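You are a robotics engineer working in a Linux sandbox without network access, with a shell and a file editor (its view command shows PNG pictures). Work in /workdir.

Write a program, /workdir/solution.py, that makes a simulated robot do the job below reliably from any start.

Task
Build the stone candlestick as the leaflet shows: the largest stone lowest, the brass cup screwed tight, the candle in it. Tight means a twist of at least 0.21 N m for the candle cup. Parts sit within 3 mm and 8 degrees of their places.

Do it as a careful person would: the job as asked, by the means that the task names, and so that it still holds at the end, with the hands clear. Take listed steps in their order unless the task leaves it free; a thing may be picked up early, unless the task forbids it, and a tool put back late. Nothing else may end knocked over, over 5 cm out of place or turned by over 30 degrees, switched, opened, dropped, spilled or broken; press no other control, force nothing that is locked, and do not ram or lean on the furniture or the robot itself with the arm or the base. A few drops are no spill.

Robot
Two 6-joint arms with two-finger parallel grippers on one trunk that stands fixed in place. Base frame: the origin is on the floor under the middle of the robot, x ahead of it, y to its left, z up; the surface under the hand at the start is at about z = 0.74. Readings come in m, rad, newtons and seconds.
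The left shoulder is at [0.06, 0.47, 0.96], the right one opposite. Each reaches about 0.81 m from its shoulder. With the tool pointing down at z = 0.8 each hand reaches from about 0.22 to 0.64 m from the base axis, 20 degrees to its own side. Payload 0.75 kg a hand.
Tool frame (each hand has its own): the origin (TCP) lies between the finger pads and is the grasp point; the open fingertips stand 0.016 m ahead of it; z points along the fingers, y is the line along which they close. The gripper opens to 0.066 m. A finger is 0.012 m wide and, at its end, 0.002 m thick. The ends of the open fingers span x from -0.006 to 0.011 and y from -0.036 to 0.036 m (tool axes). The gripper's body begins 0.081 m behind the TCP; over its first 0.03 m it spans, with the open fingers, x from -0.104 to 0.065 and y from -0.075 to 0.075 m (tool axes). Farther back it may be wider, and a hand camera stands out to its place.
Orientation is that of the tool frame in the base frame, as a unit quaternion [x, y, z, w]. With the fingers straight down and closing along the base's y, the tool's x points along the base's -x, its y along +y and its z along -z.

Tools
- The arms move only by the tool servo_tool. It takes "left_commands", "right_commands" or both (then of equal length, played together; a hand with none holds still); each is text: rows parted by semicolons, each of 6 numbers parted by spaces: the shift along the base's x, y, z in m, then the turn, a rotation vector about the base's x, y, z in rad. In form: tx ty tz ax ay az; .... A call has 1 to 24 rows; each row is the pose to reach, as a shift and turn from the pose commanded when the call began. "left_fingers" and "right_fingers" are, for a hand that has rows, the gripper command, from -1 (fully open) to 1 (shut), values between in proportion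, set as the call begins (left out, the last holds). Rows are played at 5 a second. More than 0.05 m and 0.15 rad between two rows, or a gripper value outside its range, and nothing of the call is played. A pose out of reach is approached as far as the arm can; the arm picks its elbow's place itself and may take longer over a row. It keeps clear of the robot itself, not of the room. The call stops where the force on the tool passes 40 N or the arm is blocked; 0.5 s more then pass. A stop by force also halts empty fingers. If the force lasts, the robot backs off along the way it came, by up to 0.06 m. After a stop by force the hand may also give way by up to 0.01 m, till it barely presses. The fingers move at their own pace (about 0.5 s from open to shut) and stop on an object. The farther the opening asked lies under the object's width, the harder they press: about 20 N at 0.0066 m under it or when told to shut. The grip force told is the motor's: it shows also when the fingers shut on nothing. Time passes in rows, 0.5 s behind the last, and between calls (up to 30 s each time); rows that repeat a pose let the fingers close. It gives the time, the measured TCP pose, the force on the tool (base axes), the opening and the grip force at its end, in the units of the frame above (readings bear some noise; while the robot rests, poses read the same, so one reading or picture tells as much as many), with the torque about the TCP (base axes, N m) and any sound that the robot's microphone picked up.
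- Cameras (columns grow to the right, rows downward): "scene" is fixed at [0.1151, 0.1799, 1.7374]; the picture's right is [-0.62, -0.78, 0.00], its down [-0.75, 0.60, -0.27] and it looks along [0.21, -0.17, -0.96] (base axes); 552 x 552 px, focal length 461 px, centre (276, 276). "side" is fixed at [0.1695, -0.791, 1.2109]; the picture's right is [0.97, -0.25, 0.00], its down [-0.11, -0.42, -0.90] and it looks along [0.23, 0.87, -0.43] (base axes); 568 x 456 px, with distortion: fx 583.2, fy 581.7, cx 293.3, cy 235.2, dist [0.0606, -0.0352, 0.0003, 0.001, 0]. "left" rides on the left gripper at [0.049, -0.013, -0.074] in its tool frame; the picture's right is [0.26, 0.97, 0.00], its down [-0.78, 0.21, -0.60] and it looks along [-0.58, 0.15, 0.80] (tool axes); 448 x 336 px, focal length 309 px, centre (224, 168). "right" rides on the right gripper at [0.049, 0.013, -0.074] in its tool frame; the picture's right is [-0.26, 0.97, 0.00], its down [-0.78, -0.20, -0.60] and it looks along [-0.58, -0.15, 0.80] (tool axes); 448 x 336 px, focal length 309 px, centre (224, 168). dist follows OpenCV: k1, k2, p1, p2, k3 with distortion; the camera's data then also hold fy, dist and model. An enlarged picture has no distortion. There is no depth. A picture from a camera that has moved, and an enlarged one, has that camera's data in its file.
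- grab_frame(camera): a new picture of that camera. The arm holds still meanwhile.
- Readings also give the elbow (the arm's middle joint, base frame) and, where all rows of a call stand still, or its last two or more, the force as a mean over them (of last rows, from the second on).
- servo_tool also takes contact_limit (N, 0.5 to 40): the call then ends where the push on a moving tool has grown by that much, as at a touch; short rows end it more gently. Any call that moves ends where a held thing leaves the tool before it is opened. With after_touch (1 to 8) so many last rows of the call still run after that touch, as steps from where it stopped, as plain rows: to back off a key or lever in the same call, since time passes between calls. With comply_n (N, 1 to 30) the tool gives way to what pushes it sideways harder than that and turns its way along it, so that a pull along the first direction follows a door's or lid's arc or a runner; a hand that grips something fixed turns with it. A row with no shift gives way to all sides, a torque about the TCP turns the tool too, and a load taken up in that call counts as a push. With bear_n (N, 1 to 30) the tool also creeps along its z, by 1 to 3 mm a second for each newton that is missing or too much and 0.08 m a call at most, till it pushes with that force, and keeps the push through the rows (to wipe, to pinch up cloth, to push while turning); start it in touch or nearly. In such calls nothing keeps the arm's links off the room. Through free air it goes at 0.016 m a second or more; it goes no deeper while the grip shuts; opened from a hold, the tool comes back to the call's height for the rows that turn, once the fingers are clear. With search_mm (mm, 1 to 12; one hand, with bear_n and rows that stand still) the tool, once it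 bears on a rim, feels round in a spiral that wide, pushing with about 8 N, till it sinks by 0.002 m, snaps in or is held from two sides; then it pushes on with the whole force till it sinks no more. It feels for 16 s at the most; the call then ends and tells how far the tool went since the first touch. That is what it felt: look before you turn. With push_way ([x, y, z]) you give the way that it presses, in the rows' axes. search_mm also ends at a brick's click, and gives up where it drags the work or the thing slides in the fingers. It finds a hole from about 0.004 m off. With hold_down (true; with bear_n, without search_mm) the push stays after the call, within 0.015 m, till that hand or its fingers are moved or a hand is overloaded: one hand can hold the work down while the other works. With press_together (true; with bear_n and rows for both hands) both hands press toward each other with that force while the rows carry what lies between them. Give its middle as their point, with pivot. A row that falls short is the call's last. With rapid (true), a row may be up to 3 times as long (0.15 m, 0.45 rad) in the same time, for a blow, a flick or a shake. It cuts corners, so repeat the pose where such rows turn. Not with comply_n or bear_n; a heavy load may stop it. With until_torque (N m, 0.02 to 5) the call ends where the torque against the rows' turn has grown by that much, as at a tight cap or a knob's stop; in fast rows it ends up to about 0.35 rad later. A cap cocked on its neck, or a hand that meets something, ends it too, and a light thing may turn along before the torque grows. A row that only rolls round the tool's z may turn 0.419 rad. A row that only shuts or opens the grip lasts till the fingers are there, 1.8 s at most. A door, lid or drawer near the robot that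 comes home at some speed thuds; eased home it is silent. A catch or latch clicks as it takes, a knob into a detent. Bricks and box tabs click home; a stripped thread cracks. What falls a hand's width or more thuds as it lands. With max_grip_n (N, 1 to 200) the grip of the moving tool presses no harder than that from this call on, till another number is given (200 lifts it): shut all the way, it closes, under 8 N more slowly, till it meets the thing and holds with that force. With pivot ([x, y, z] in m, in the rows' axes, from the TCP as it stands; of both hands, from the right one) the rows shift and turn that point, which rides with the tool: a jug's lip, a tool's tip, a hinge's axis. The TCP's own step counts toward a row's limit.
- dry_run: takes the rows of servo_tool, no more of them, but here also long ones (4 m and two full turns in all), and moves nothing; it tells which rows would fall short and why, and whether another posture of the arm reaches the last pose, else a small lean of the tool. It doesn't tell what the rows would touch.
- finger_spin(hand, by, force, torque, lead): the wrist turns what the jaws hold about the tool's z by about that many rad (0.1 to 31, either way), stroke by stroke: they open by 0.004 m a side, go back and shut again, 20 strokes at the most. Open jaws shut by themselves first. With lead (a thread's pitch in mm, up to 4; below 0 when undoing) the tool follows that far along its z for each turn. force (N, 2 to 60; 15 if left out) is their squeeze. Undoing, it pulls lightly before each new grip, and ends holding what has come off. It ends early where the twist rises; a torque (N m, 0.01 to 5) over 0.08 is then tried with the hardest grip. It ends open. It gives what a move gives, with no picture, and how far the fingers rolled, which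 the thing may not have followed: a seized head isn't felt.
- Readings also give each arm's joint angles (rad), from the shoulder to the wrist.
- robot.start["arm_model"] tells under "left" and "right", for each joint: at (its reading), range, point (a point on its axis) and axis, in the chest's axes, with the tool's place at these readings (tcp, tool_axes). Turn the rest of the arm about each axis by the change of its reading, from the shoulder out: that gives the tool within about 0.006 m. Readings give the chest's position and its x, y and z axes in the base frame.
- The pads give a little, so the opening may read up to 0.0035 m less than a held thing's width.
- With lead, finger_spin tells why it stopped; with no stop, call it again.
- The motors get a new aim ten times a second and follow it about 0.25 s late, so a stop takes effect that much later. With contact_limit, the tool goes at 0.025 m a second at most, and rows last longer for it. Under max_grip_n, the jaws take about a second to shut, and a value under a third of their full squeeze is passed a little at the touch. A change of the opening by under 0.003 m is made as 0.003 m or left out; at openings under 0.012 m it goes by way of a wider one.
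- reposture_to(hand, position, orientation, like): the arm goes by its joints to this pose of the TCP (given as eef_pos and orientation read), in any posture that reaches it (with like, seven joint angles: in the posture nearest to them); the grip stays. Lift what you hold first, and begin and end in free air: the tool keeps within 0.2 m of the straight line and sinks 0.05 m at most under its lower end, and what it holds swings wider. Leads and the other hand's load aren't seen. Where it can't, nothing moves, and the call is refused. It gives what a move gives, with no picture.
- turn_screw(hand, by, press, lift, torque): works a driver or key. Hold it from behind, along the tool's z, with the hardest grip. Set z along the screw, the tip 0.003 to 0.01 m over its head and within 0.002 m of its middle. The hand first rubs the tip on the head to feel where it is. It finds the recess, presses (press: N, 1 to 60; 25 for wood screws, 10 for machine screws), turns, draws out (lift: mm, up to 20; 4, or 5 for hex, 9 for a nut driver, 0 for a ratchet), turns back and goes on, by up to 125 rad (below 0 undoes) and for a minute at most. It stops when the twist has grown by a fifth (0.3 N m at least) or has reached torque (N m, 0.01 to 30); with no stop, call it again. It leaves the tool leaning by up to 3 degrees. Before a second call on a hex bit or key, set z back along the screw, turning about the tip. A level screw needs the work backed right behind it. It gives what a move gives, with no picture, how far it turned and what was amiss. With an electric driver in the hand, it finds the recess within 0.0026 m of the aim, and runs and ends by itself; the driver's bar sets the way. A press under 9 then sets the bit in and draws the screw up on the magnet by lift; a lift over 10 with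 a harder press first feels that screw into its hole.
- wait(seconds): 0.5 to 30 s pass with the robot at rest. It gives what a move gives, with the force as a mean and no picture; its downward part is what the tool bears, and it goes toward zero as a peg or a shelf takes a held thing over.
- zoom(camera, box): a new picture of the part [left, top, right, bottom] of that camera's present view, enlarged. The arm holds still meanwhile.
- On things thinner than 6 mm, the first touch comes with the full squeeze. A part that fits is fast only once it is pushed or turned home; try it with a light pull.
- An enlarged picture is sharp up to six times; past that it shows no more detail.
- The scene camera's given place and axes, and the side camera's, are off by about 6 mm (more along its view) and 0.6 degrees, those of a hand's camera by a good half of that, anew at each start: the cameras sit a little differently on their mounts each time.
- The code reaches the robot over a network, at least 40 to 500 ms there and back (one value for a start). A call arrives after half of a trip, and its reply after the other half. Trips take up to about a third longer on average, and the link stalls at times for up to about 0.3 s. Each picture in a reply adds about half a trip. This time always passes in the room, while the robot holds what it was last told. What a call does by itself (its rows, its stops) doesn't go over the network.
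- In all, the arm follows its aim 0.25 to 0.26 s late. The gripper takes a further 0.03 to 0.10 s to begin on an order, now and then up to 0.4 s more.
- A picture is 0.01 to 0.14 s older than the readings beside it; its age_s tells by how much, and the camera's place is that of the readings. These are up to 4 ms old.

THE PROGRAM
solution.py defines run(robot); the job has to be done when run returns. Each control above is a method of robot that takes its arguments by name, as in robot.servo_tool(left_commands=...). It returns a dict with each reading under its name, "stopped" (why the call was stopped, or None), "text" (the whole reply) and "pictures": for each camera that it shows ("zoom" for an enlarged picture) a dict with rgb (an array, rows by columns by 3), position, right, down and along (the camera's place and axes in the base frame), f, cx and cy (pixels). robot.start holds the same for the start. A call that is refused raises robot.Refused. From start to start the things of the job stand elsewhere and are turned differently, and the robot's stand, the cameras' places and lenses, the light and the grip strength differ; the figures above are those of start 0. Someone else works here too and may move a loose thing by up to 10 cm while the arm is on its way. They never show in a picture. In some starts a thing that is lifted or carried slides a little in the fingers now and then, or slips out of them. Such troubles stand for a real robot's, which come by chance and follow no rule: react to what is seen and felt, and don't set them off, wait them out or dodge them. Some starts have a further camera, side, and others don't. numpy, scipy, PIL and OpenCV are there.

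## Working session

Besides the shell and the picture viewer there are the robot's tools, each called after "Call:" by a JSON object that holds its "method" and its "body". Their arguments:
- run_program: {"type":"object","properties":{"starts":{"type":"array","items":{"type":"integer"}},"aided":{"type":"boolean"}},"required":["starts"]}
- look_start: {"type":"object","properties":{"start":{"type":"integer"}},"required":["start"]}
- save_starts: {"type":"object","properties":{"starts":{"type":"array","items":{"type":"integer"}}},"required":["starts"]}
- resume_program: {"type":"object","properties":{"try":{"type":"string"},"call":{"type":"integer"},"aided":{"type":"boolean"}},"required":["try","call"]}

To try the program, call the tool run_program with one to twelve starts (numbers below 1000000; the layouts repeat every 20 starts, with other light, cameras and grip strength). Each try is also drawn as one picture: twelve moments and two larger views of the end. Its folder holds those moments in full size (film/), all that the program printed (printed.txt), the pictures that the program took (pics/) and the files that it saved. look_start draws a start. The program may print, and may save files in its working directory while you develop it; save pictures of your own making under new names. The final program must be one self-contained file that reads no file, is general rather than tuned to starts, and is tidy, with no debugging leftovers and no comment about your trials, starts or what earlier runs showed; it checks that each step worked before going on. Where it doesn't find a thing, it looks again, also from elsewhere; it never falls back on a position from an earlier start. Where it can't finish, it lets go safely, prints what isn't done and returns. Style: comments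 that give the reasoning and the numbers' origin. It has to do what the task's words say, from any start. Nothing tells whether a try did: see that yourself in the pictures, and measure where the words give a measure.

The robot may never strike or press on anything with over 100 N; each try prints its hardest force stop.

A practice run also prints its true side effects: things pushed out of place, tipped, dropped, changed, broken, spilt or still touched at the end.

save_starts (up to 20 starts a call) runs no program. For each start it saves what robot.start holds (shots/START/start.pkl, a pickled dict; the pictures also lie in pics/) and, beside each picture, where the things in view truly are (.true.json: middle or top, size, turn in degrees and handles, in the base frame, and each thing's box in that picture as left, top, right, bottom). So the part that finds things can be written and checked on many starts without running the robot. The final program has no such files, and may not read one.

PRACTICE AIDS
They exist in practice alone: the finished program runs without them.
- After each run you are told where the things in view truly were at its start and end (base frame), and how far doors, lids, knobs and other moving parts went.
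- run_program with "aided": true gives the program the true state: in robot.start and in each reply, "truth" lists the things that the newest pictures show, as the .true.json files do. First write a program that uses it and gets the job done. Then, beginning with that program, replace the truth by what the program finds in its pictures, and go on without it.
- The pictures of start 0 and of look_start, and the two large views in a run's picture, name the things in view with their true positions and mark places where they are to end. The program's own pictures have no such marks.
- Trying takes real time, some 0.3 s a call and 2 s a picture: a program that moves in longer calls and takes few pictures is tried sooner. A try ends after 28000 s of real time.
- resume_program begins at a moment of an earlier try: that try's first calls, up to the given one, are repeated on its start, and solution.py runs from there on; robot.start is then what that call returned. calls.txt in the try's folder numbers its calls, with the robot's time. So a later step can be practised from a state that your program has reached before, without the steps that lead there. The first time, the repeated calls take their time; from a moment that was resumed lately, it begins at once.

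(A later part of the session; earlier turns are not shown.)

```bash
cd /workdir && cat src/c_vision.py; cat dev/hook.py dev/ck.py dev/build.py dev/sum.py
```

```text
# ------------------------------------------------------------------------------------------------- pictures

def camera_pose(picture):
    axes = np.array([picture["right"], picture["down"], picture["along"]], float).T
    return frame(picture["position"], Rotation.from_matrix(axes).as_matrix())


def sample(image, pixels):
    """The image's values at these places; a pixel's middle lies at +0.5."""
    flat = (pixels.reshape(len(pixels), -1, 2) - 0.5).astype(np.float32)
    values = cv2.remap(image, flat[..., 0], flat[..., 1], cv2.INTER_LINEAR, borderMode=cv2.BORDER_REPLICATE)
    return values.reshape(pixels.shape[:-1] + image.shape[2:])


class View:
    """A picture with its camera's pose, and a mask of the pixels that nothing is known to hide."""

    def __init__(self, picture, pose):
        self.rgb = np.asarray(picture["rgb"])[..., :3]
        self.image = cv2.GaussianBlur(self.rgb.astype(np.float32), (0, 0), 0.8)
        self.pose, self.focal, self.centre = pose, picture["f"], np.array([picture["cx"], picture["cy"]])
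        self.open = np.ones(self.rgb.shape[:2], np.float32)
        self.open[:3] = self.open[-3:] = self.open[:, :3] = self.open[:, -3:] = 0

    @property
    def eye(self):
        return self.pose[:3, 3]

    def pixels(self, points):
        local = carry(inverse(self.pose), points)
        return self.centre + self.focal * local[..., :2] / np.maximum(local[..., 2:], 0.005)

    def hide(self, points, margin=3):
        """Masks the convex hull of these points."""
        hull = cv2.convexHull(np.clip(self.pixels(points), -9000, 9000).astype(np.int32))
        cv2.fillConvexPoly(self.open, hull, 0)
        cv2.polylines(self.open, [hull], True, 0, 2 * margin)

    def without(self, *bodies):
        """A copy of the view with these sets of points hidden."""
        view = copy.copy(self)
        view.open = self.open.copy()
        for points in bodies:
            view.hide(points)
        return view

    def sites(self, points, normals):
        """Where edge points fall, which way their edges face there, and the pixels to a metre that way."""
        pixels = self.pixels(points)
        facing = (self.pixels(points + 1e-5 * normals) - pixels) / 1e-5
        return pixels, unit(facing), norm(facing)

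    def edges(self, pixels, facing, kinds, reach):
        """The likeliest edge within reach (pixels) of each site: how far out it lies and its contrast."""
        offsets = np.arange(-reach - 1.5, reach + 1.6, 0.5)
        line = pixels[:, None] + facing[:, None] * offsets[:, None]
        sideways = facing[:, None, ::-1] * [1, -1]
        profile = sum(sample(self.image, line + k * sideways) for k in (-1.5, 0, 1.5)) / 3
        slope, offsets = profile[:, 2:] - profile[:, :-2], offsets[1:-1]
        strength = np.where(kinds[:, None] == RIM, norm(slope) / 3 ** 0.5, slope.mean(-1) * kinds[:, None])
        # Contrast is taken against the local brightness, so that dark and bright pictures count alike.
        contrast = strength / (profile[:, 1:-1].mean(-1) + 30) * sample(self.open, line[:, 1:-1])
        peak = (strength[:, 1:-1] >= strength[:, :-2]) & (strength[:, 1:-1] >= strength[:, 2:])
        rank = np.sqrt(np.maximum(contrast[:, 1:-1], 0)) * peak * np.exp(-0.5 * (offsets[1:-1] / reach) ** 2)
        rows, best = np.arange(len(pixels)), rank.argmax(1) + 1
        before, at, after = strength[rows, best - 1], strength[rows, best], strength[rows, best + 1]
        fine = np.clip(0.25 * (before - after) / np.minimum(before - 2 * at + after, -1e-6), -0.25, 0.25)
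        return offsets[best] + fine, contrast[rows, best] * (rank.max(1) > 0)


class Fit:
    """A shape laid on the edges in one or more views.

    doubt gives the standard deviations of the guess along and about the three axes, and capture how far off its
    outline may lie.  With play, each view may see the shape shifted by about so much, and swollen by half of it.
    pose is the result, spread its covariance, and match the share of the outline in sight that lies on an edge
    (matches has it for each view).
    """

    def __init__(self, shape, guess, views, doubt, capture=0.004, play=1e-6):
        self.pose, slack = guess, np.zeros((len(views), 4))
        prior = np.diag(1 / np.square(np.r_[doubt, np.tile([play, play, play, play / 2], len(views))]))
        # The search narrows to 2 px, or to 0.4 mm in a close view, where the shapes are the coarser of the two.
        pixel = np.array([norm(view.eye - guess[:3, 3]) / view.focal for view in views])
        last = np.maximum(2 * pixel, 0.0004)
        rounds = 4 + int(2 * np.log2(max(capture / last.min(), 1)))
        for reaches in [*np.geomspace(np.maximum(capture, last), last, rounds), last]:
            shared, own, misses, contrast = zip(*(self.measure(shape, *each) for each in zip(views, reaches, slack)))
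            owner = np.repeat(np.arange(len(views)), [len(each) for each in misses])
            slopes, misses, contrast = np.c_[np.vstack(shared), block_diag(*own)], np.hstack(misses), np.hstack(contrast)
            # Edges under a contrast of 1 % are grain; from 4 % on they are as good as they get.
            weights = np.clip((contrast - 0.01) / 0.03, 0, 1) / (last[owner] / 5) ** 2
            back, step = np.r_[step_between(self.pose, guess), -slack.ravel()], np.zeros(len(prior))
            for share in (2, 3, 4, 4):
                robust = weights / (1 + ((misses - slopes @ step) * share / reaches[owner]) ** 2)
                information = slopes.T @ (slopes * robust[:, None]) + prior
                step = np.linalg.solve(information, slopes.T @ (robust * misses) + prior @ back)
            self.pose, slack = nudged(self.pose, step[:6]), slack + step[6:].reshape(-1, 4)
        self.spread, self.seen = np.linalg.inv(information)[:6, :6], len(misses)
        close = np.exp(-0.5 * ((misses - slopes @ step) / (0.4 * last[owner])) ** 2)
        close *= np.clip((contrast - 0.005) / 0.01, 0, 1)
        self.match = close.sum() / max(self.seen, 30)
        self.matches = [close[owner == index].sum() / max((owner == index).sum(), 20) for index in range(len(views))]

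    def measure(self, shape, view, reach, slack):
        """For the outline's points in sight: how they move with the pose and with the slack, how far out the
        nearest edge lies, and its contrast."""
        points, normals, kinds = shape.outline(carry(inverse(self.pose), view.eye))
        arms, normals = points @ self.pose[:3, :3].T, normals @ self.pose[:3, :3].T
        pixels, facing, scales = view.sites(arms + self.pose[:3, 3] + slack[:3] + slack[3] * normals, normals)
        offsets, contrast = view.edges(pixels, facing, kinds, round(min(reach * np.median(scales), 60)))
        seen = sample(view.open, pixels) > 0.99
        return (np.c_[normals, np.cross(arms, normals)][seen], np.c_[normals, np.ones(len(normals))][seen],
                (offsets / scales)[seen], contrast[seen])


# ------------------------------------------------------------------------------------------------- finding things
# Colours are compared as tones: the logarithms of brightness, red over green and green over blue, each taken
# against the table's wood in the same picture.  That takes out the light and the camera's cast.
BOARD_TONE, BOARD_HEIGHT = np.array([-0.10, -0.37, -0.31]), 0.008
CELL, UNSEEN = 0.002, 9
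GRID = np.stack(np.meshgrid(np.arange(0.18, 0.76, CELL), np.arange(-0.66, 0.66, CELL), indexing="ij"), -1)


def tones(rgb):
    red, green, blue = np.moveaxis(np.log(rgb + 8.0), -1, 0)
    return np.stack([(red + green + blue) / 3, red - green, green - blue], -1)


def cell_of(points):
    index = np.round((np.asarray(points)[..., :2] - GRID[0, 0]) / CELL).astype(int)
    return tuple(np.moveaxis(np.clip(index, 0, np.array(GRID.shape[:2]) - 1), -1, 0))


def disc_mean(values, radius):
    size = 2 * round(radius / CELL) + 1
    disc = cv2.getStructuringElement(cv2.MORPH_ELLIPSE, (size, size)).astype(np.float32)
    return cv2.filter2D(values.astype(np.float32), -1, disc / disc.sum())


def ring_mean(values, inner, outer):
    return (disc_mean(values, outer) * outer ** 2 - disc_mean(values, inner) * inner ** 2) / (outer ** 2 - inner ** 2)


def grown(mask, radius):
    return disc_mean(mask, radius) > 1e-3


def cells_within(points):
    """The cells of GRID inside the convex hull of these points, seen from above."""
    mask = np.zeros(GRID.shape[:2], np.uint8)
    corners = np.round((np.asarray(points)[:, 1::-1] - GRID[0, 0, ::-1]) / CELL).astype(np.int32)
    return cv2.fillConvexPoly(mask, cv2.convexHull(corners), 1) > 0


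def likeness(tone, wanted, spread):
    return np.exp(-0.5 * np.square((tone - wanted) / spread).sum(-1))


def wood_tone(view):
    """The table's tone in a view.  Between its front edge and the leaflet nearly all is wood or blue board."""
    places = GRID[cell_of([0.27, 0])[0]:cell_of([0.58, 0])[0]:2, ::2]
    pixels = view.pixels(np.dstack([places, np.full(places.shape[:2], TABLE)]))
    ground = tones(sample(view.image, pixels))[sample(view.open, pixels) > 0.99]
    if len(ground) < 50:
        ground = tones(view.image[::8, ::8]).reshape(-1, 3)
    ground = ground[ground[:, 0] > np.percentile(ground[:, 0], 80) - 0.4]
    return np.median(ground - np.outer(ground[:, 1] + ground[:, 2] < -0.1, BOARD_TONE), axis=0)


class Look:
    """Views taken at one time, which can be laid flat on GRID at any height."""

    def __init__(self, views):
        self.views, self.woods, self.layers = views, [wood_tone(view) for view in views], {}

    def flat(self, height):
        """Each cell's tone, and the number of the view that gave it or -1."""
        if height not in self.layers:
            points, nearest = np.dstack([GRID, np.full(GRID.shape[:2], height)]), np.full(GRID.shape[:2], np.inf)
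            tone, source = np.full(points.shape, UNSEEN, np.float32), np.full(GRID.shape[:2], -1)
            for index, view in enumerate(self.views):
                pixels = view.pixels(points)
                off_middle = norm(pixels - np.array(view.rgb.shape[1::-1]) / 2)
                better = (sample(view.open, pixels) > 0.99) & (off_middle < nearest)
                tone[better] = tones(sample(view.image, pixels)[better]) - self.woods[index]
                source[better], nearest[better] = index, off_middle[better]
            self.layers[height] = tone, source
        return self.layers[height]


class Part:
    """One thing of the kit.  rest is the height of its origin above the table as it is laid out, hold the height
    above its origin where the fingers meet it, dip how far below its foot their tips may reach, and rise how far
    above its foot the next part's foot comes to sit."""

    def __init__(self, name, shape, tone, spread, rest, hold=0.0, dip=-0.001, rise=None):
        self.name, self.shape, self.tone, self.spread, self.rest = name, shape, tone, spread, rest
        self.skin, self.half = shape.skin(), shape.half
        self.hold, self.dip, self.rise = hold, dip, rise or 2 * shape.half[2]
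        self.pose, self.built = None, False
        self.handled = False            # once it has been picked up, it may lie any way round

    def place(self, pose):
        """Notes where it lies.  The collar and the stones are as good upside down, a stone as its mirror image.
        A turned part has no heading of its own, so its y axis is taken level."""
        if pose[2, 2] < 0 and (isinstance(self.shape, Stone) or self.name == "collar"):
            pose, self.skin = pose @ frame(axes=turn(x=np.pi)), self.skin * [1, -1, -1]
            if isinstance(self.shape, Stone):
                self.shape.waves = self.shape.waves.conj()
        if isinstance(self.shape, Turned):
            pose = frame(pose[:3, 3], turn(z=np.arctan2(pose[1, 2], pose[0, 2])) @ turn(y=lean(pose)))
        self.pose = pose

    def stances(self, fallen):
        """The ways it may be turned, as it is laid out or after a fall."""
        if isinstance(self.shape, Plinth):
            return [turn(z=a) for a in np.arange(4) * np.pi / 8]
        if isinstance(self.shape, Stone):
            return [turn(z=a) @ turn(x=np.pi * fallen) for a in np.arange(8) * np.pi / 4]
        if not fallen:
            return [np.eye(3)]
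        lying = [turn(z=a) @ turn(y=np.pi / 2) for a in np.arange(16) * np.pi / 8]
        return [turn(x=np.pi)] + (lying if self.half[2] > 0.01 else [])

    def doubt(self, across, height):
        """Standard deviations for a Fit.  As laid out, only a stone is apt to lie askew, on a board's edge."""
        tilt = 0.08 if self.handled or isinstance(self.shape, Stone) else 0.003
        return [across, across, height, tilt, tilt, 0.3]

    def candidates(self, tone, allowed):
        """The cells where the map looks most like this part: its colour inside, another one around it."""
        like = likeness(tone, self.tone, self.spread)
        # The stack may cover the plinth's middle.
        body = ring_mean(like, *self.half[1] * np.array((0.75, 1) if isinstance(self.shape, Plinth) else (0, 0.85)))
        outer = 1.1 * self.half[0] + 0.004
        around = ring_mean(np.maximum(like, 0.5 * (tone[..., 0] == UNSEEN)), outer, outer + 0.01)
        score = np.maximum(body - around, 0)
        if isinstance(self.shape, Stone):       # the dark hole gives away even the stone of the table's colour
            shade = np.minimum(tone[..., 0], 0.5)
            score += body * np.clip(disc_mean(shade, 0.01) - disc_mean(shade, 0.002), 0, 1)
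        score = score * allowed
        for _ in range(5):
            cell = np.unravel_index(score.argmax(), score.shape)
            if score[cell] < 0.08:
                return
            yield cell
            score[norm(GRID - GRID[cell]) < 1.3 * self.half[1]] = 0

    def rate(self, fit, view, wood):
        """Gives a Fit its merit: the outline's match, lessened where little of the outline is in sight, where
        the inside lacks this part's colour, and where that colour goes on outside."""
        points = carry(fit.pose, self.shape.outline(carry(inverse(fit.pose), view.eye))[0])
        hull = cv2.convexHull(np.clip(view.pixels(points), -9000, 9000).astype(np.int32))
        inside, band = np.zeros((2,) + view.open.shape, np.uint8)
        cv2.fillConvexPoly(inside, hull, 1)
        cv2.polylines(band, [hull], True, 1, min(int(0.016 * view.focal / norm(view.eye - fit.pose[:3, 3])) + 1, 99))
        within, beyond = (likeness(tones(view.image[(mask > 0) & (view.open > 0)]) - wood, self.tone, self.spread)
                          for mask in (inside, band > inside))
        within, beyond = within.sum() / max(len(within), 1), beyond.sum() / max(len(beyond), 1)
        beyond = max(beyond - likeness(np.zeros(3), self.tone, self.spread), 0)
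        fit.merit = fit.match * min(2 * fit.seen / len(points), 1) * min(within / 0.35, 1) * (1 - beyond)
        return fit

    def search(self, look, allowed, fallen=False, loose=False):
        """The best Fit of this part in the allowed cells, or None if nothing there passes for it.  fallen also
        tries it lying or upside down; loose is for a camera whose pose is not yet gauged."""
        doubt = self.doubt(0.01, 0.004)
        if loose or fallen:
            doubt = [0.02] * 3 + [0.06, 0.06, 0.3]
        level = TABLE + (0.02 if fallen or self.rest < 0.04 else self.rest)
        tone, source = look.flat(level)
        best = None
        for cell in self.candidates(tone, allowed & (source >= 0)):
            view, wood = look.views[source[cell]], look.woods[source[cell]]
            sight = np.r_[GRID[cell], level] - view.eye
            for axes in self.stances(False) + (self.stances(True) if fallen else []):
                height = TABLE + (np.abs(axes[2]) @ self.half + BOARD_HEIGHT / 2 if fallen else self.rest)
                spot = view.eye + sight * (max(height, TABLE + 0.02) - view.eye[2]) / sight[2]
                fit = Fit(self.shape, frame([*spot[:2], height], axes), [view], doubt, 0.006 + 0.08 * self.half[0])
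                if best is None or fit.match > best.merit:
                    best = max(filter(None, (best, self.rate(fit, view, wood))), key=lambda each: each.merit)
            if best.merit > 0.7:
                break
        return best if best and best.merit > 0.5 else None

    def find(self, look, allowed, beside=True):
        """Searches for it as it was laid out, beside the plinth; failing that, lying anyhow."""
        return not self.handled and self.search(look, allowed & beside) or self.search(look, allowed, fallen=True)
# ---- dev hooks
import pickle, time, traceback, zlib, base64
np.set_printoptions(precision=2, suppress=True, linewidth=200)
DEV = []; SPY = []
class Spy:
    def __init__(s, robot): s.r = robot; s.start = robot.start; s.Refused = robot.Refused; s.truth = {}; s.n = 0; s.t = 0; s.note(robot.start); SPY.append(s); s.log = open('trace.txt', 'w')
    def note(s, r):
        s.t = r.get('time_s', s.t)
        for t in r.get('truth') or []:
            n = t['name']
            k = {86:'grey stone',75:'white stone',66:'red stone',56:'tan stone',46:'black stone'}.get(round(max(t['size'])*1000), n) if n == 'drilled stone' else {'slate plinth':'plinth','wooden collar':'collar','candle cup':'cup'}.get(n, n)
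            s.truth[k] = t
    def __getattr__(s, k):
        def f(**a):
            r = getattr(s.r, k)(**a); s.note(r); s.n += 1
            if 'time_s' in r and 'left_eef_pos' in r or 'right_eef_pos' in r: s.last = r
            if r.get('stopped'): trace('  [stopped: %s]' % r['stopped'][:150])
            return r
        return f
def trace(*a):
    s = SPY[0]; line = ' '.join(' '.join(str(x).split()) if not isinstance(x, str) else x for x in a).replace('[ ', '[')
    s.log.write('%d %s\n' % (s.n, line)); s.log.flush()
    if 'TROUBLE' in line: print(s.n, line.strip()[8:])
def keep(tag, view, **k):
    ok, png = cv2.imencode('.png', view.rgb); n = k.get('part', 'plinth'); s = SPY[0]
    DEV.append(dict(tag=tag, n=s.n, png=png, pic=dict(f=view.focal, cx=view.centre[0], cy=view.centre[1]), pose=view.pose, open=np.packbits(view.open > 0), tool=getattr(view, 'tool', None), truth=s.truth.get(n), tplinth=s.truth.get('plinth'), plinth=JOB[0].plinth.pose if JOB else None, **k))
    t = s.truth.get(n)
    if t and tag in ('side', 'placed'): trace('      truth', mm(np.array(t['centre']) - [*s.truth['plinth']['centre'][:2], 0]), 'tilt', t.get('tilt'))
def mm(v): return (np.asarray(v) * 1000).round(1)
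def st(a, b): d = step_between(a, b); return '%s mm %s deg' % (' '.join(str(mm(d[:3])).split()), ' '.join(str(np.degrees(d[3:]).round(1)).split()))
JOB = []
RESUME = None
def checkpoint(job):
    s = SPY[0]; sc = job.scene; st0 = {k: v for k, v in s.start.items() if k != 'pictures'}
    st0['pictures'] = {c: {k: (np.zeros_like(v) if k == 'rgb' else v) for k, v in p.items()} for c, p in s.start['pictures'].items()}
    d = dict(n=s.n, start=st0, maps=(sc.boards, sc.ground, sc.clutter), built=job.plinth.shape.built, parts=[(p.pose, p.built) for p in [job.plinth] + job.parts],
             arms=[(a.errors.values, a.reading, a.gap, job.gauged.get(a), a.held and a.held.name, a.grip) for a in job.arms])
    open('ck%d.z' % s.n, 'wb').write(zlib.compress(pickle.dumps(d)))
def restore(robot):
    d = pickle.loads(zlib.decompress(base64.b64decode(RESUME))); robot.start = d['start']; robot.n = d['n']; job = Job(robot); sc = job.scene
    sc.boards, sc.ground, sc.clutter = d['maps']; job.plinth.shape.built = d['built']
    for p, (q, b) in zip([job.plinth] + job.parts, d['parts']): p.pose, p.built = q, b
    for a, (v, r, g, at, held, grip) in zip(job.arms, d['arms']):
        a.errors = Errors(a.chain, a.errors.told_mount, v); a.reading, a.gap, a.grip = r, g, grip; a.held = next((p for p in job.parts if p.name == held), None)
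        if at is not None: job.gauged[a] = at
    return job
def run(robot):
    robot = Spy(robot); t0 = time.time()
    try:
        job = restore(robot) if RESUME else Job(robot); JOB.append(job); main(job); print('done', robot.n, round(time.time() - t0))
    except Exception: e = traceback.format_exc(); trace(e); print(e.splitlines()[-1])
    pickle.dump(DEV, open('dev.pkl', 'wb'))
def main(job): job.build()
def step_hook(job, arm, twists): pass
"""offline: job from a checkpoint"""
import sys,pickle,zlib,glob; sys.path.insert(0,'/workdir/dev')
from sol import *
import sol
np.set_printoptions(precision=2,suppress=True,linewidth=200)
from s3 import mkview
def dev(run): return pickle.load(open(run+'/dev.pkl','rb'))
def job_at(run,n=10**9):
    f=max((int(g.split('ck')[-1][:-2]),g) for g in glob.glob(run+'/ck*.z') if int(g.split('ck')[-1][:-2])<=n)[1]
    d=pickle.loads(zlib.decompress(open(f,'rb').read()))
    class R: start=d['start']; Refused=Exception
    job=Job(R()); sc=job.scene; sc.boards,sc.ground,sc.clutter=d['maps']; job.plinth.shape.built=d['built']
    for p,(q,b) in zip([job.plinth]+job.parts,d['parts']): p.pose,p.built=q,b
    for a,(v,r,g,at,held,grip) in zip(job.arms,d['arms']):
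        a.errors=Errors(a.chain,a.errors.told_mount,v); a.reading,a.gap,a.grip=r,g,grip; a.held=next((p for p in job.parts if p.name==held),None)
        if at is not None: job.gauged[a]=at
    return job
def mm(v): return (np.asarray(v)*1000).round(1)
import glob,sys,os,base64
src=''.join(open(f).read() for f in sorted(glob.glob('/workdir/src/*.py')))
open('/workdir/dev/sol.py','w').write(src+'\ndef trace(*a, **k): pass\nkeep=mm=st=checkpoint=step_hook=trace\n')
if len(sys.argv)>1:
    if sys.argv[1]=='final': src=''.join(l for l in src.splitlines(True) if not l.rstrip().endswith('# dev'))
    extra='' if sys.argv[1]=='final' else ''.join('\n\n'+(open(f'/workdir/dev/{a}.py').read() if not a.endswith('.z') else 'RESUME = %r\n'%base64.b64encode(open(a,'rb').read())) for a in sys.argv[1:])
    open('/workdir/solution.py','w').write(src+extra)
print(len(src.splitlines()),'lines')
"""per start summary of a run: sum.py NNN"""
import sys,glob,re
for d in sorted(glob.glob(f'runs/{sys.argv[1]}_start*'),key=lambda p:int(p.split('start')[-1])):
    L=open(d+'/trace.txt').read().splitlines(); o=[]
    for l in L:
        n=l.split()[0] if l.split() else ''
        if '== ' in l: o.append('|'+l.split('== ')[1].split()[0]+n)
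        elif 'missed' in l: o.append('m')
        elif ' put down' in l: o.append('pd')
        elif ' rake' in l: o.append('rake')
        elif ' slide ' in l: o.append('sl')
        elif 'TROUBLE' in l: o.append('T'+n)
        elif 'twists' in l: o.append('tw%.2f'%max(map(float,re.findall(r'-?\d+\.\d*',l.split('twists')[1]))))
        elif ' on rod' in l:
            a=re.findall(r'-?\d+\.\d*',l.split('on rod')[1])
            if float(a[4])>1.5 or float(a[0])+float(a[1])<1.1: o.append('r(%s,%s,%s)'%(a[0],a[1],a[4]))
        elif 'Error' in l or 'Trouble' in l and 'raise' not in l: o.append(l[:80])
    print(d.split('start')[-1],' '.join(o))
```

```bash
cd /workdir && python3 dev/sum.py 025; echo; grep -n -B28 -A8 "met something" runs/025_start3/trace.txt | cut -c1-220 | head -70
```

```text
0 |grey9 pd sl |white213 |red258 rake T297 r(0.36,0.0,-1.3) T320 r(0.41,0.0,74.6) T341 r(0.38,0.0,73.2) T361 r(0.43,0.0,74.4) T382 r(0.44,0.0,74.) T403 r(0.41,0.0,75.2) T426 r(0.42,0.0,74.4) T447 <run_path>.Trouble: the red stone could not be put in its place
1 |grey8 T51 pd sl |white241 |red286 |tan335 |black379 |collar427 |drip472 |cup537 ValueError: cannot convert float NaN to integer
2 |grey8 pd sl T162 sl |white267 |red315 |tan371 |black420 |collar466 r(0.84,0.25,-0.4) |drip515 |cup563 ValueError: cannot convert float NaN to integer
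3 |grey9 T49 pd sl T261 |white275 |red327 |tan376 |black425 |collar469 r(0.8,0.25,-0.) |drip523 |cup572 ValueError: cannot convert float NaN to integer
4 |grey8 sl |white161 |red213 |tan257 |black307 |collar358 r(0.89,0.19,-0.2) |drip403 |cup445 ValueError: cannot convert float NaN to integer
5 |grey9 pd sl |white240 |red288 |tan332 |black403 |collar448 |drip493 |cup537 ValueError: cannot convert float NaN to integer
7 |grey8 pd sl sl |white208 T231 r(0.52,0.03,17.8) |red290 sl T290 r(0.51,0.18,20.7) sl T304 r(0.48,0.18,21.1) sl T314 r(0.49,0.18,21.) sl T324 r(0.5,0.19,20.7) sl T334 r(0.48,0.17,18.2) sl T344 r(0.46,0.16,28.4) sl T354 r(0.44,0.17,21.1) sl T364 <run_path>.Trouble: the red stone could not be put in its place
10 |grey8 pd T78 sl |white204 |red266 T286 r(0.43,0.0,7.1) |tan348 |black399 |collar447 |drip511 |cup555 ValueError: cannot convert float NaN to integer
11 |grey8 sl T103 sl |white218 |red269 |tan315 |black361 |collar410 r(0.84,0.2,-0.1) |drip464 |cup510 ValueError: cannot convert float NaN to integer
14 |grey9 sl |white156 |red207 |tan252 |black296 T310 |collar373 |drip421 |cup465 ValueError: cannot convert float NaN to integer
18 |grey8 sl |white153 |red201 |tan241 |black285 |collar327 |drip374 |cup422 ValueError: cannot convert float NaN to integer
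19 |grey8 pd pd sl T95 r(0.34,0.09,44.8) sl T105 r(0.35,0.09,45.2) sl T115 r(0.37,0.09,41.6) sl T125 r(0.34,0.09,40.8) sl T135 r(0.35,0.09,40.4) sl T145 r(0.37,0.09,38.4) sl T155 r(0.35,0.08,47.9) sl T165 <run_path>.Trouble: the grey stone could not be put in its place

30-213 gauge right [1.92 1.75 1.76 3.01 2.21 3.03] [0.67 -0.33 -0.23 0.91 -1.14 2.34]
31-223   examine grey stone [0.85 0.94] [1.5 1.6 -0.4] mm [-0.2 -0.2 0. ] deg at [488.7 124.3 759.4] lean 0.0
32-223  take grey stone left cost 1.97 slant 26.0
33-226   near 0.95 [-0.5 0.8 -0.3] mm [0.1 -0.1 0. ] deg pad [17.5 -0. 34. ]
34-228    land [5.2 -3.9 19.5] [-0.5 -0.6 -0.9]
35-230   near 0.88 [0.4 -0.5 0.2] mm [-0. 0.1 -0.2] deg pad [-1. 1.8 1. ]
36-230   waist in tool [2.4 1.8 8.1]
37-234   in hand 0.91 [0. 0.4 -0.1] mm [0.2 0.2 0.1] deg gap 54.6
38-239   in hand 0.85 [-0. 0. 0.1] mm [0.1 -0.3 -0.1] deg gap 54.6
39-240    land [2.5 0.8 -0.3]
40-241   watch 0.95 [0.5 -0.2 1. ] mm [0. -0. -0.] deg
41-242   tip 0.93 -0.2
42-242       truth [2. 3. 920.] tilt 0
43-245   watch 0.93 [1.1 0.1 -0.9] mm [0.2 -0.2 0. ] deg
44-246   tip 0.73 -0.2
45-246       truth [1. 4. 918.] tilt 0
46-247   in hand 0.85 [0.1 -0. -0.3] mm [-0.1 0.3 -0. ] deg gap 54.6
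47-247   sight [0.95 0.94] error [-0.4 -0.1 0.7] [-0.2 -0.3 -0.7] mm [0.4 0. 0.1] deg foot [0.6 1.7 14.6] lean 0.5
48-249    land [1.9 0.1 1.5] [0.2 -0.3 -0.3]
49-250   in hand 0.88 [-0. -0. 0.1] mm [0. 0. 0.1] deg gap 54.6
50-250   over [-0.8 -0.2 4.7]
51-252   in hand 0.9 [-0. -0. 0.] mm [-0. -0.1 0.1] deg gap 54.6
52-252   started [-1.6 0.1 -7.5] hand 904.0
53-255   in hand 0.75 [0.1 -0. 0. ] mm [-0.2 -0.1 0.2] deg gap 54.6
54-255   lower 10.4 of 10.4
55-257   in hand 0.71 [0. -0.1 -0. ] mm [-0.2 1.1 0.4] deg gap 54.6
56-257   lower 10.6 of 10.6
57-258   [stopped: stopped in row 20 (left hand): the force on the tool passed its limit at 40 N (the readings are from after the stop); the commanded pose is now the me]
58:261 TROUBLE the left hand met something on its way
59-271 survey [381.4 -42.8] missing []
60-275   watch 0.96 [0.6 -0.6 0.5] mm [-0. 0.1 0. ] deg
61-275   on rod grey stone 0.81 0.78 [0.2 0. -0.3] mm [0.2 0.1 -0.2] deg
62-275       truth [0. 2. 780.] tilt 0
63-275 == white stone
64-282   examine white stone [0.92 0.93] [1. 2.9 4.7] mm [-15.9 -0.9 -0.8] deg at [371.9 380.5 755.5] lean 16.0
65-282  take white stone left cost 0.82 slant 26.0
66-285   near 0.93 [-1. 0.4 0.1] mm [-0.4 0.4 0.5] deg pad [26.5 1.4 28.3]
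```

```bash
cd /workdir && sed -n '/== red/,$p' runs/025_start0/trace.txt | cut -c1-220 | head -70; echo ------; cut -c1-220 runs/025_start19/trace.txt | head -70
```

```text
258 == red stone
268   examine red stone [0.98 0.94] [-1.3 0. 4.3] mm [0.7 21.8 -2. ] deg at [517.4 100.2 754.6] lean 22.0
268  rake red stone 2.4 [0.98 0.2 0. ]
272    land [6.8 -2.6 26.3] [-0.3 0.5 -0.5]
283   examine red stone [0.97 0.94] [-3.8 3. -6. ] mm [1.5 -22. 15.5] deg at [557.7 112. 748.6] lean 0.0
283  take red stone left cost 3.72 slant 24.0
288   near 0.95 [0. 0.4 0.9] mm [-0. -0.1 0.1] deg pad [4.5 -3.8 14.4]
291    land [-1.2 -1. 2.8] [1.1 -1.3 -1. ] [0.2 1. -1.2]
294   near 0.94 [-0. 0.1 0.1] mm [0.1 0.1 0.4] deg pad [-1.1 1.9 -2.9]
294   waist in tool [4.6 0.5 16.3]
297   [stopped: stopped in row 9 (left hand): the held thing left the tool; the commanded pose is now the measured one]
297 TROUBLE the red stone slipped out of the fingers
308 survey [387.3 -37.6] missing []
312   watch 0.96 [0.3 -0.1 0.4] mm [0. -0. -0.] deg
312   on rod red stone 0.36 0.0 [-0.6 -0.2 -1.3] mm [2.6 4.7 -112.8] deg
312       truth [184. 145. 750.] tilt 0
320   examine red stone [0.91 0.9 ] [1.9 0. -1.5] mm [-0. -0. 1.7] deg at [573.3 105.9 748.8] lean 0.0
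320 TROUBLE no hand can take the red stone where it lies
330 survey [387.3 -37.6] missing []
334   watch 0.96 [0.2 0.2 0.4] mm [0. 0. 0.] deg
334   on rod red stone 0.41 0.0 [0. 0.1 74.6] mm [-1.1 0.1 -137.6] deg
334       truth [184. 145. 750.] tilt 0
341   examine red stone [0.91 0.87] [1.3 0.1 -1.5] mm [0.2 0.3 2.1] deg at [572.7 106. 748.8] lean 0.0
341 TROUBLE no hand can take the red stone where it lies
350 survey [387.3 -37.6] missing []
354   watch 0.97 [0.3 0.1 0.4] mm [0.1 -0. -0. ] deg
354   on rod red stone 0.38 0.0 [-0.3 0. 73.2] mm [-0.3 -1.7 20.8] deg
354       truth [184. 145. 750.] tilt 0
361   examine red stone [0.92 0.89] [1.7 0.2 -1.3] mm [0.3 0. 2.4] deg at [573.1 106.1 749. ] lean 0.0
361 TROUBLE no hand can take the red stone where it lies
370 survey [387.3 -37.6] missing []
374   watch 0.97 [0.3 0.1 0.3] mm [0. 0. 0.] deg
374   on rod red stone 0.43 0.0 [-0.1 -0. 74.4] mm [-0.5 -0.8 -137.4] deg
374       truth [184. 145. 750.] tilt 0
382   examine red stone [0.91 0.91] [1.6 0.1 -1.3] mm [0.1 0. 2.2] deg at [573. 106. 749.] lean 0.0
382 TROUBLE no hand can take the red stone where it lies
392 survey [387.3 -37.7] missing []
396   watch 0.96 [0.3 0.2 0.3] mm [0.1 -0. -0.1] deg
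396   on rod red stone 0.44 0.0 [-0.2 0. 74. ] mm [0.1 -2.2 -138.5] deg
396       truth [184. 145. 750.] tilt 0
403   examine red stone [0.91 0.89] [1.5 0.3 -1.3] mm [0.2 0.1 2.2] deg at [572.9 106.2 749. ] lean 0.0
403 TROUBLE no hand can take the red stone where it lies
412 survey [387.3 -37.6] missing []
416   watch 0.93 [0.1 1.6 -1.1] mm [0.6 0.1 -0.1] deg
416   on rod red stone 0.41 0.0 [-0.3 -0. 75.2] mm [-0.8 -1.4 -130.7] deg
416       truth [184. 145. 750.] tilt 0
426   examine red stone [0.92 0.88] [1.7 0.2 -1.5] mm [0.3 -0.1 1.9] deg at [573.1 106.1 748.9] lean 0.0
426 TROUBLE no hand can take the red stone where it lies
435 survey [387.3 -37.6] missing []
439   watch 0.97 [0.2 0.3 0.4] mm [0.1 -0. -0. ] deg
439   on rod red stone 0.42 0.0 [0. 0. 74.4] mm [-0.2 -1. -138.9] deg
439       truth [184. 145. 750.] tilt 0
447   examine red stone [0.93 0.92] [1.6 0. -1.5] mm [-0. -0.3 1.8] deg at [573. 105.9 748.8] lean 0.0
447 TROUBLE no hand can take the red stone where it lies
447 Traceback (most recent call last):
  File "solution.py", line 1921, in run
    job = restore(robot) if RESUME else Job(robot); JOB.append(job); main(job); print('done', robot.n, round(time.time() - t0))
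                                                                     ~~~~^^^^^
  File "solution.py", line 1924, in main
    def main(job): job.build()
                   ~~~~~~~~~^^
  File "solution.py", line 1867, in build
    raise Trouble(f"the {part.name} could not be put in its place")
<run_path>.Trouble: the red stone could not be put in its place

------
8 survey [502.7 -110.6] missing []
8 == grey stone
8 spot [380. -40.] ['grey stone', 'red stone']
33 gauge right [4.75 1.91 4.3 3.71 4.62 2.33] [0.87 0.36 -0.3 -2.91 -0.24 -1.2 ]
41   examine grey stone [0.83 0.89] [-0.5 -0.8 -0.3] mm [0.2 0.1 -0.1] deg at [322.5 -95.7 751.5] lean 0.0
41  take grey stone right cost 1.1 slant 0.0
44   near 0.93 [0.9 0.1 -0.5] mm [-0.4 0.1 -0.1] deg pad [0.3 1.9 40.9]
46    land [1.1 2.7 11.4] [0.3 -0.3 0.5]
49   near 0.92 [-0.1 -0.1 1. ] mm [-0.1 0. 0.1] deg pad [-1.2 1.3 -1.5]
49   waist in tool [1.9 1.3 4. ]
53   in hand 0.91 [-0. 0.6 -0.4] mm [1.4 -0.1 0.1] deg gap 54.6
53  put down grey stone [526. -354. 752.] cost 3.1 6
57   in hand 0.91 [-0.1 -0. 0.3] mm [0.1 -0.2 -0.1] deg gap 54.6
58    land [0.9 0.7 2.3]
62 spot [380. -40.] ['red stone']
70   examine red stone [0.94 0.96] [-0.1 -0.1 -1.3] mm [0.2 -0. 0.3] deg at [344.8 7.8 749. ] lean 0.0
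70  take red stone right cost 1.3 slant 0.0
73   near 0.91 [-0.9 0. 0.8] mm [0.1 0.4 0. ] deg pad [0.4 1.2 29.6]
75    land [3.4 6.7 24.2] [-0. -1.1 -0.5]
78   near 0.9 [-0.7 -0.2 0.5] mm [-0. -0.1 0. ] deg pad [1. 0.8 -0.3]
78   waist in tool [4. 0.8 7.8]
82   in hand 0.92 [-0.2 0.2 -1. ] mm [1.1 0.1 -0.2] deg gap 45.4
82  put down red stone [524. -492. 750.5] cost 2.0 5
89   in hand 0.92 [-0.1 -0. 3.9] mm [-0.5 -0.3 -0.7] deg gap 45.4
91    land [4. 1.9 4.7] [0. -0.3 -0.6]
95 spot [380. -40.] []
95 slide left inf 0.6 [502.7 -110.6] [380. -40.]
95 TROUBLE no hand can draw the plinth nearer
101 survey [502.7 -110.6] missing []
105   watch 0.92 [0.7 2.7 -1.5] mm [0.7 0. 0. ] deg
105   on rod grey stone 0.34 0.09 [-0.4 0. 44.8] mm [0.4 -1.9 -102.6] deg
105       truth [24. -244. 752.] tilt 0
105 spot [380. -40.] []
105 slide left inf 0.6 [502.7 -110.6] [380. -40.]
105 TROUBLE no hand can draw the plinth nearer
111 survey [502.7 -110.6] missing []
115   watch 0.94 [0.7 3.1 -1.5] mm [0.7 0. -0.1] deg
115   on rod grey stone 0.35 0.09 [-0.5 0. 45.2] mm [-3.5 2.1 85.2] deg
115       truth [24. -244. 752.] tilt 0
115 spot [380. -40.] []
115 slide left inf 0.6 [503.4 -107.5] [380. -40.]
115 TROUBLE no hand can draw the plinth nearer
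121 survey [502.7 -110.6] missing []
125   watch 0.94 [-0.1 2.5 -1.4] mm [0.7 0.1 -0. ] deg
125   on rod grey stone 0.37 0.09 [0. -0. 41.6] mm [-1.6 -1.1 76.5] deg
125       truth [24. -244. 752.] tilt 0
125 spot [380. -40.] []
125 slide left inf 0.6 [502.7 -110.6] [380. -40.]
125 TROUBLE no hand can draw the plinth nearer
131 survey [502.7 -110.6] missing []
135   watch 0.94 [0. 2.7 -1.3] mm [0.7 0.1 -0.1] deg
135   on rod grey stone 0.34 0.09 [-0.5 -0.1 40.8] mm [1. -1.3 79.6] deg
135       truth [24. -244. 752.] tilt 0
135 spot [380. -40.] []
135 slide left inf 0.6 [502.7 -110.6] [380. -40.]
135 TROUBLE no hand can draw the plinth nearer
141 survey [502.7 -110.6] missing []
145   watch 0.93 [0.4 0.4 0.1] mm [0.1 0. 0. ] deg
145   on rod grey stone 0.35 0.09 [-0.2 -0. 40.4] mm [-0.1 -0.8 78.8] deg
145       truth [24. -244. 752.] tilt 0
145 spot [380. -40.] []
145 slide left inf 0.6 [502.7 -110.6] [380. -40.]
145 TROUBLE no hand can draw the plinth nearer
151 survey [502.7 -110.6] missing []
155   watch 0.93 [0.5 2.4 -1.7] mm [0.7 0.1 -0.1] deg
155   on rod grey stone 0.37 0.09 [1.5 0.2 38.4] mm [0.4 1. 65. ] deg
155       truth [24. -244. 752.] tilt 0
155 spot [380. -40.] []
155 slide left inf 0.6 [502.7 -110.6] [380. -40.]
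155 TROUBLE no hand can draw the plinth nearer
```

```bash
cd /workdir && sed -n 250,262p runs/025_start3/calls.txt | cut -c1-400; ls runs/025_start3; cat runs/025_start3/printed.txt; grep -h "lower" runs/025_start*/trace.txt | awk '{print $3}' | sort -n | tr '\n' ' '
```

```text
250 420.6 s grab_frame
251 424.0 s servo_tool
252 424.0 s grab_frame
253 429.1 s servo_tool
254 431.4 s servo_tool
255 431.5 s grab_frame
256 437.3 s servo_tool
257 437.3 s grab_frame
258 442.1 s servo_tool
259 443.7 s servo_tool
260 444.6 s servo_tool
261 448.0 s servo_tool
262 448.9 s servo_tool
calls.txt
ck275.z
ck327.z
ck376.z
ck425.z
ck469.z
ck523.z
ck572.z
ck9.z
dev.pkl
film
film.png
pics
printed.txt
solution.py
trace.txt
49 the tan stone is not where it was
261 the left hand met something on its way
numpy/_core/fromnumeric.py:3860: RuntimeWarning: Mean of empty slice.
  return _methods._mean(a, axis=axis, dtype=dtype,
numpy/_core/_methods.py:144: RuntimeWarning: invalid value encountered in scalar divide
  ret = ret.dtype.type(ret / rcount)
ValueError: cannot convert float NaN to integer
0.0 0.0 0.0 0.0 0.0 0.0 0.0 0.0 0.0 0.0 0.0 0.0 0.0 0.0 0.0 0.0 0.0 0.0 0.0 0.0 0.0 0.0 0.0 0.0 0.0 0.0 0.0 0.0 0.0 0.0 0.0 0.0 0.0 0.0 0.0 0.0 0.0 0.1 0.1 0.1 0.1 0.1 0.2 0.2 0.2 0.2 0.2 0.4 0.4 0.5 0.5 0.6 0.6 0.8 0.8 1.0 1.2 1.3 1.8 1.9 2.0 2.0 2.7 2.9 4.6 4.6 4.7 7.2 10.4 10.4 10.6 11.0 11.1 
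```

```bash
cd /workdir && cat dev/v8.py dev/p3.py dev/off.py | head -120
```

```text
"""montage with part and plinth overlays: v8.py RUNDIR [idx] cols k"""
from learn import *
from s3 import mkview
K={p.name:p for p in kit()[1]}; PL=kit()[0]
def over(im,shape,pose,v,k,col):
    p,n,_=shape.outline(carry(inverse(pose),v.eye))
    for u in v.pixels(carry(pose,p))*k: cv2.circle(im,(int(u[0]),int(u[1])),1,col,-1)
def show(path,sel,cols=2,k=2):
    D=pickle.load(open(path+'/dev.pkl','rb')); ims=[]
    if isinstance(sel,range): sel=[i for i,d in enumerate(D) if d['n'] in sel]
    for i in sel:
        d=D[i]; v=mkview(d); im=np.ascontiguousarray(big(v.rgb,k,0.8))
        if d.get('fit') is not None: over(im,(K[d['part']] if 'part' in d else PL).shape,d['fit'],v,k,(0,255,0))
        if d.get('plinth') is not None: over(im,PL.shape,d['plinth'],v,k,(255,0,255))
        cv2.putText(im,f"{i} {d['tag']} n{d['n']}",(4,16),0,.5,(255,255,0),1); ims.append(im)
    mont(ims,cols,'/tmp/a.png')
if __name__=='__main__': show(sys.argv[1],eval(sys.argv[2]),*map(eval,sys.argv[3:]))
from p1 import *
for n in range(20):
    j=job_of(n); spot,strip,bl=j.good_spot(); here=j.plinth.pose[:2,3].copy(); j.plinth.pose=shifted(j.plinth.pose,np.r_[spot-here,0]); o=''
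    for a in j.arms:
        for P in j.posts(a):
            c=P@a.errors.mount; s=j.plinth.pose[:3,3]+UP*.1-c[:3,3]; o+=' %s %4d/%2d/%.2f/s%.1f'%(a.side[0],np.degrees(np.arctan2(s[1],s[0])),np.degrees(np.arcsin(-unit(s)[2])),norm(s),a.strain(P))
    print(n,(spot*100).round(),o)
"""offline scenes from the data set -> dev/scenes.pkl"""
from data import *
import sol
from sol import *
class Fake:
    def __init__(s,n):
        s.start=pickle.load(open(f'shots/{n}/start.pkl','rb'))
def scene_of(n):
    r=Fake(n); sc=Scene(r); d=pickle.load(open('dev/scenes.pkl','rb'))[n]
    sc.boards,sc.ground,sc.clutter=d['maps']
    for p,q in zip([sc.plinth]+sc.parts,d['poses']): p.pose=q
    return r,sc,[Arm(r,s,sc) for s in ('left','right')]
def chart(sc,extra=None):
    im=np.full(GRID.shape[:2]+(3,),90,np.uint8); im[sc.ground]=(225,205,170); im[sc.boards]=(130,180,220)
    for p,c in zip([sc.plinth]+sc.parts,[(70,70,70),(130,130,140),(255,255,255),(170,60,50),(170,150,100),(0,0,0),(110,70,40),(200,160,0),(160,120,0),(220,0,40)]):
        if p.pose is not None: im[cells_within(carry(p.pose,p.skin))]=c
    for y in (.47,-.47):
        for r in (.56,.66): im[np.abs(norm(GRID-[.06,y])-r)<.001]=(0,150,0) if r<.6 else (255,0,0)
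    if extra: extra(im)
    return np.ascontiguousarray(im[15:240,50:-50][::-1,::-1])
if __name__=='__main__':
    out={}
    for n in range(20):
        L=LOG(n); r=Fake(n); sc=Scene(r); T=[e for e in L if e.get('tag')=='tile']
        sc.tiles=lambda:[View(e['pic'],camera_pose(e['pic'])) for e in T]
        sc.survey(); out[n]=dict(maps=(sc.boards,sc.ground,sc.clutter),poses=[p.pose for p in [sc.plinth]+sc.parts]); print(n,[p.name for p in [sc.plinth]+sc.parts if p.pose is None],end=' ')
    pickle.dump(out,open('dev/scenes.pkl','wb'))
    mont([chart(scene_of(n)[1]) for n in range(20)],4,'/tmp/a.png',0.85)
```

```bash
cd /workdir && for f in runs/025_start*/trace.txt; do awk -v f=$f '/==/{p=$3} / take /{t=$0} /started/{s=$0} /lower/{ if ($3>2.9 || prev) {print f, p, $0, "|", s, "|", t}; prev=($3>2.9) }' $f; done | sed 's/runs.025_//; s/.trace.txt//' | cut -c1-200; python3 dev/v8.py runs/025_start3 "range(252,276)" 3 1.3
```

```text
start10 white 260   lower 7.2 of 7.2 | 257   started [-1.4 -0.7 -12.9] hand 900.8 | 211  take white stone left cost 1.73 slant 17.0
start10 white 262   lower 2.7 of 4.7 | 257   started [-1.4 -0.7 -12.9] hand 900.8 | 211  take white stone left cost 1.73 slant 17.0
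start2 grey 259   lower 11.1 of 13.1 | 256   started [-0.7 0.3 -7.4] hand 902.2 | 220  take grey stone left cost 1.55 slant 26.0
start2 grey 261   lower 11.0 of 13.0 | 256   started [-0.7 0.3 -7.4] hand 902.2 | 220  take grey stone left cost 1.55 slant 26.0
start2 grey 263   lower 10.4 of 12.4 | 256   started [-0.7 0.3 -7.4] hand 902.2 | 220  take grey stone left cost 1.55 slant 26.0
start2 white 311   lower 0.0 of -1.1 | 308   started [-0.1 0.3 -6. ] hand 912.2 | 274  take white stone left cost 2.73 slant 19.0
start3 grey 255   lower 10.4 of 10.4 | 252   started [-1.6 0.1 -7.5] hand 904.0 | 223  take grey stone left cost 1.97 slant 26.0
start3 grey 257   lower 10.6 of 10.6 | 252   started [-1.6 0.1 -7.5] hand 904.0 | 223  take grey stone left cost 1.97 slant 26.0
start3 white 323   lower 0.2 of 0.2 | 320   started [-1. 0.4 -8.3] hand 901.8 | 282  take white stone left cost 0.82 slant 26.0
start7 grey 200   lower 4.6 of 4.6 | 197   started [1. -1.3 -6.3] hand 911.0 | 162  take grey stone left cost 2.55 slant 27.0
start7 grey 202   lower 4.6 of 4.6 | 197   started [1. -1.3 -6.3] hand 911.0 | 162  take grey stone left cost 2.55 slant 27.0
start7 grey 204   lower 4.7 of 4.7 | 197   started [1. -1.3 -6.3] hand 911.0 | 162  take grey stone left cost 2.55 slant 27.0
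start7 white 286   lower 0.0 of -0.3 | 283   started [0.1 -0.2 -6.7] hand 905.4 | 252  take white stone left cost 1.73 slant 26.0
```

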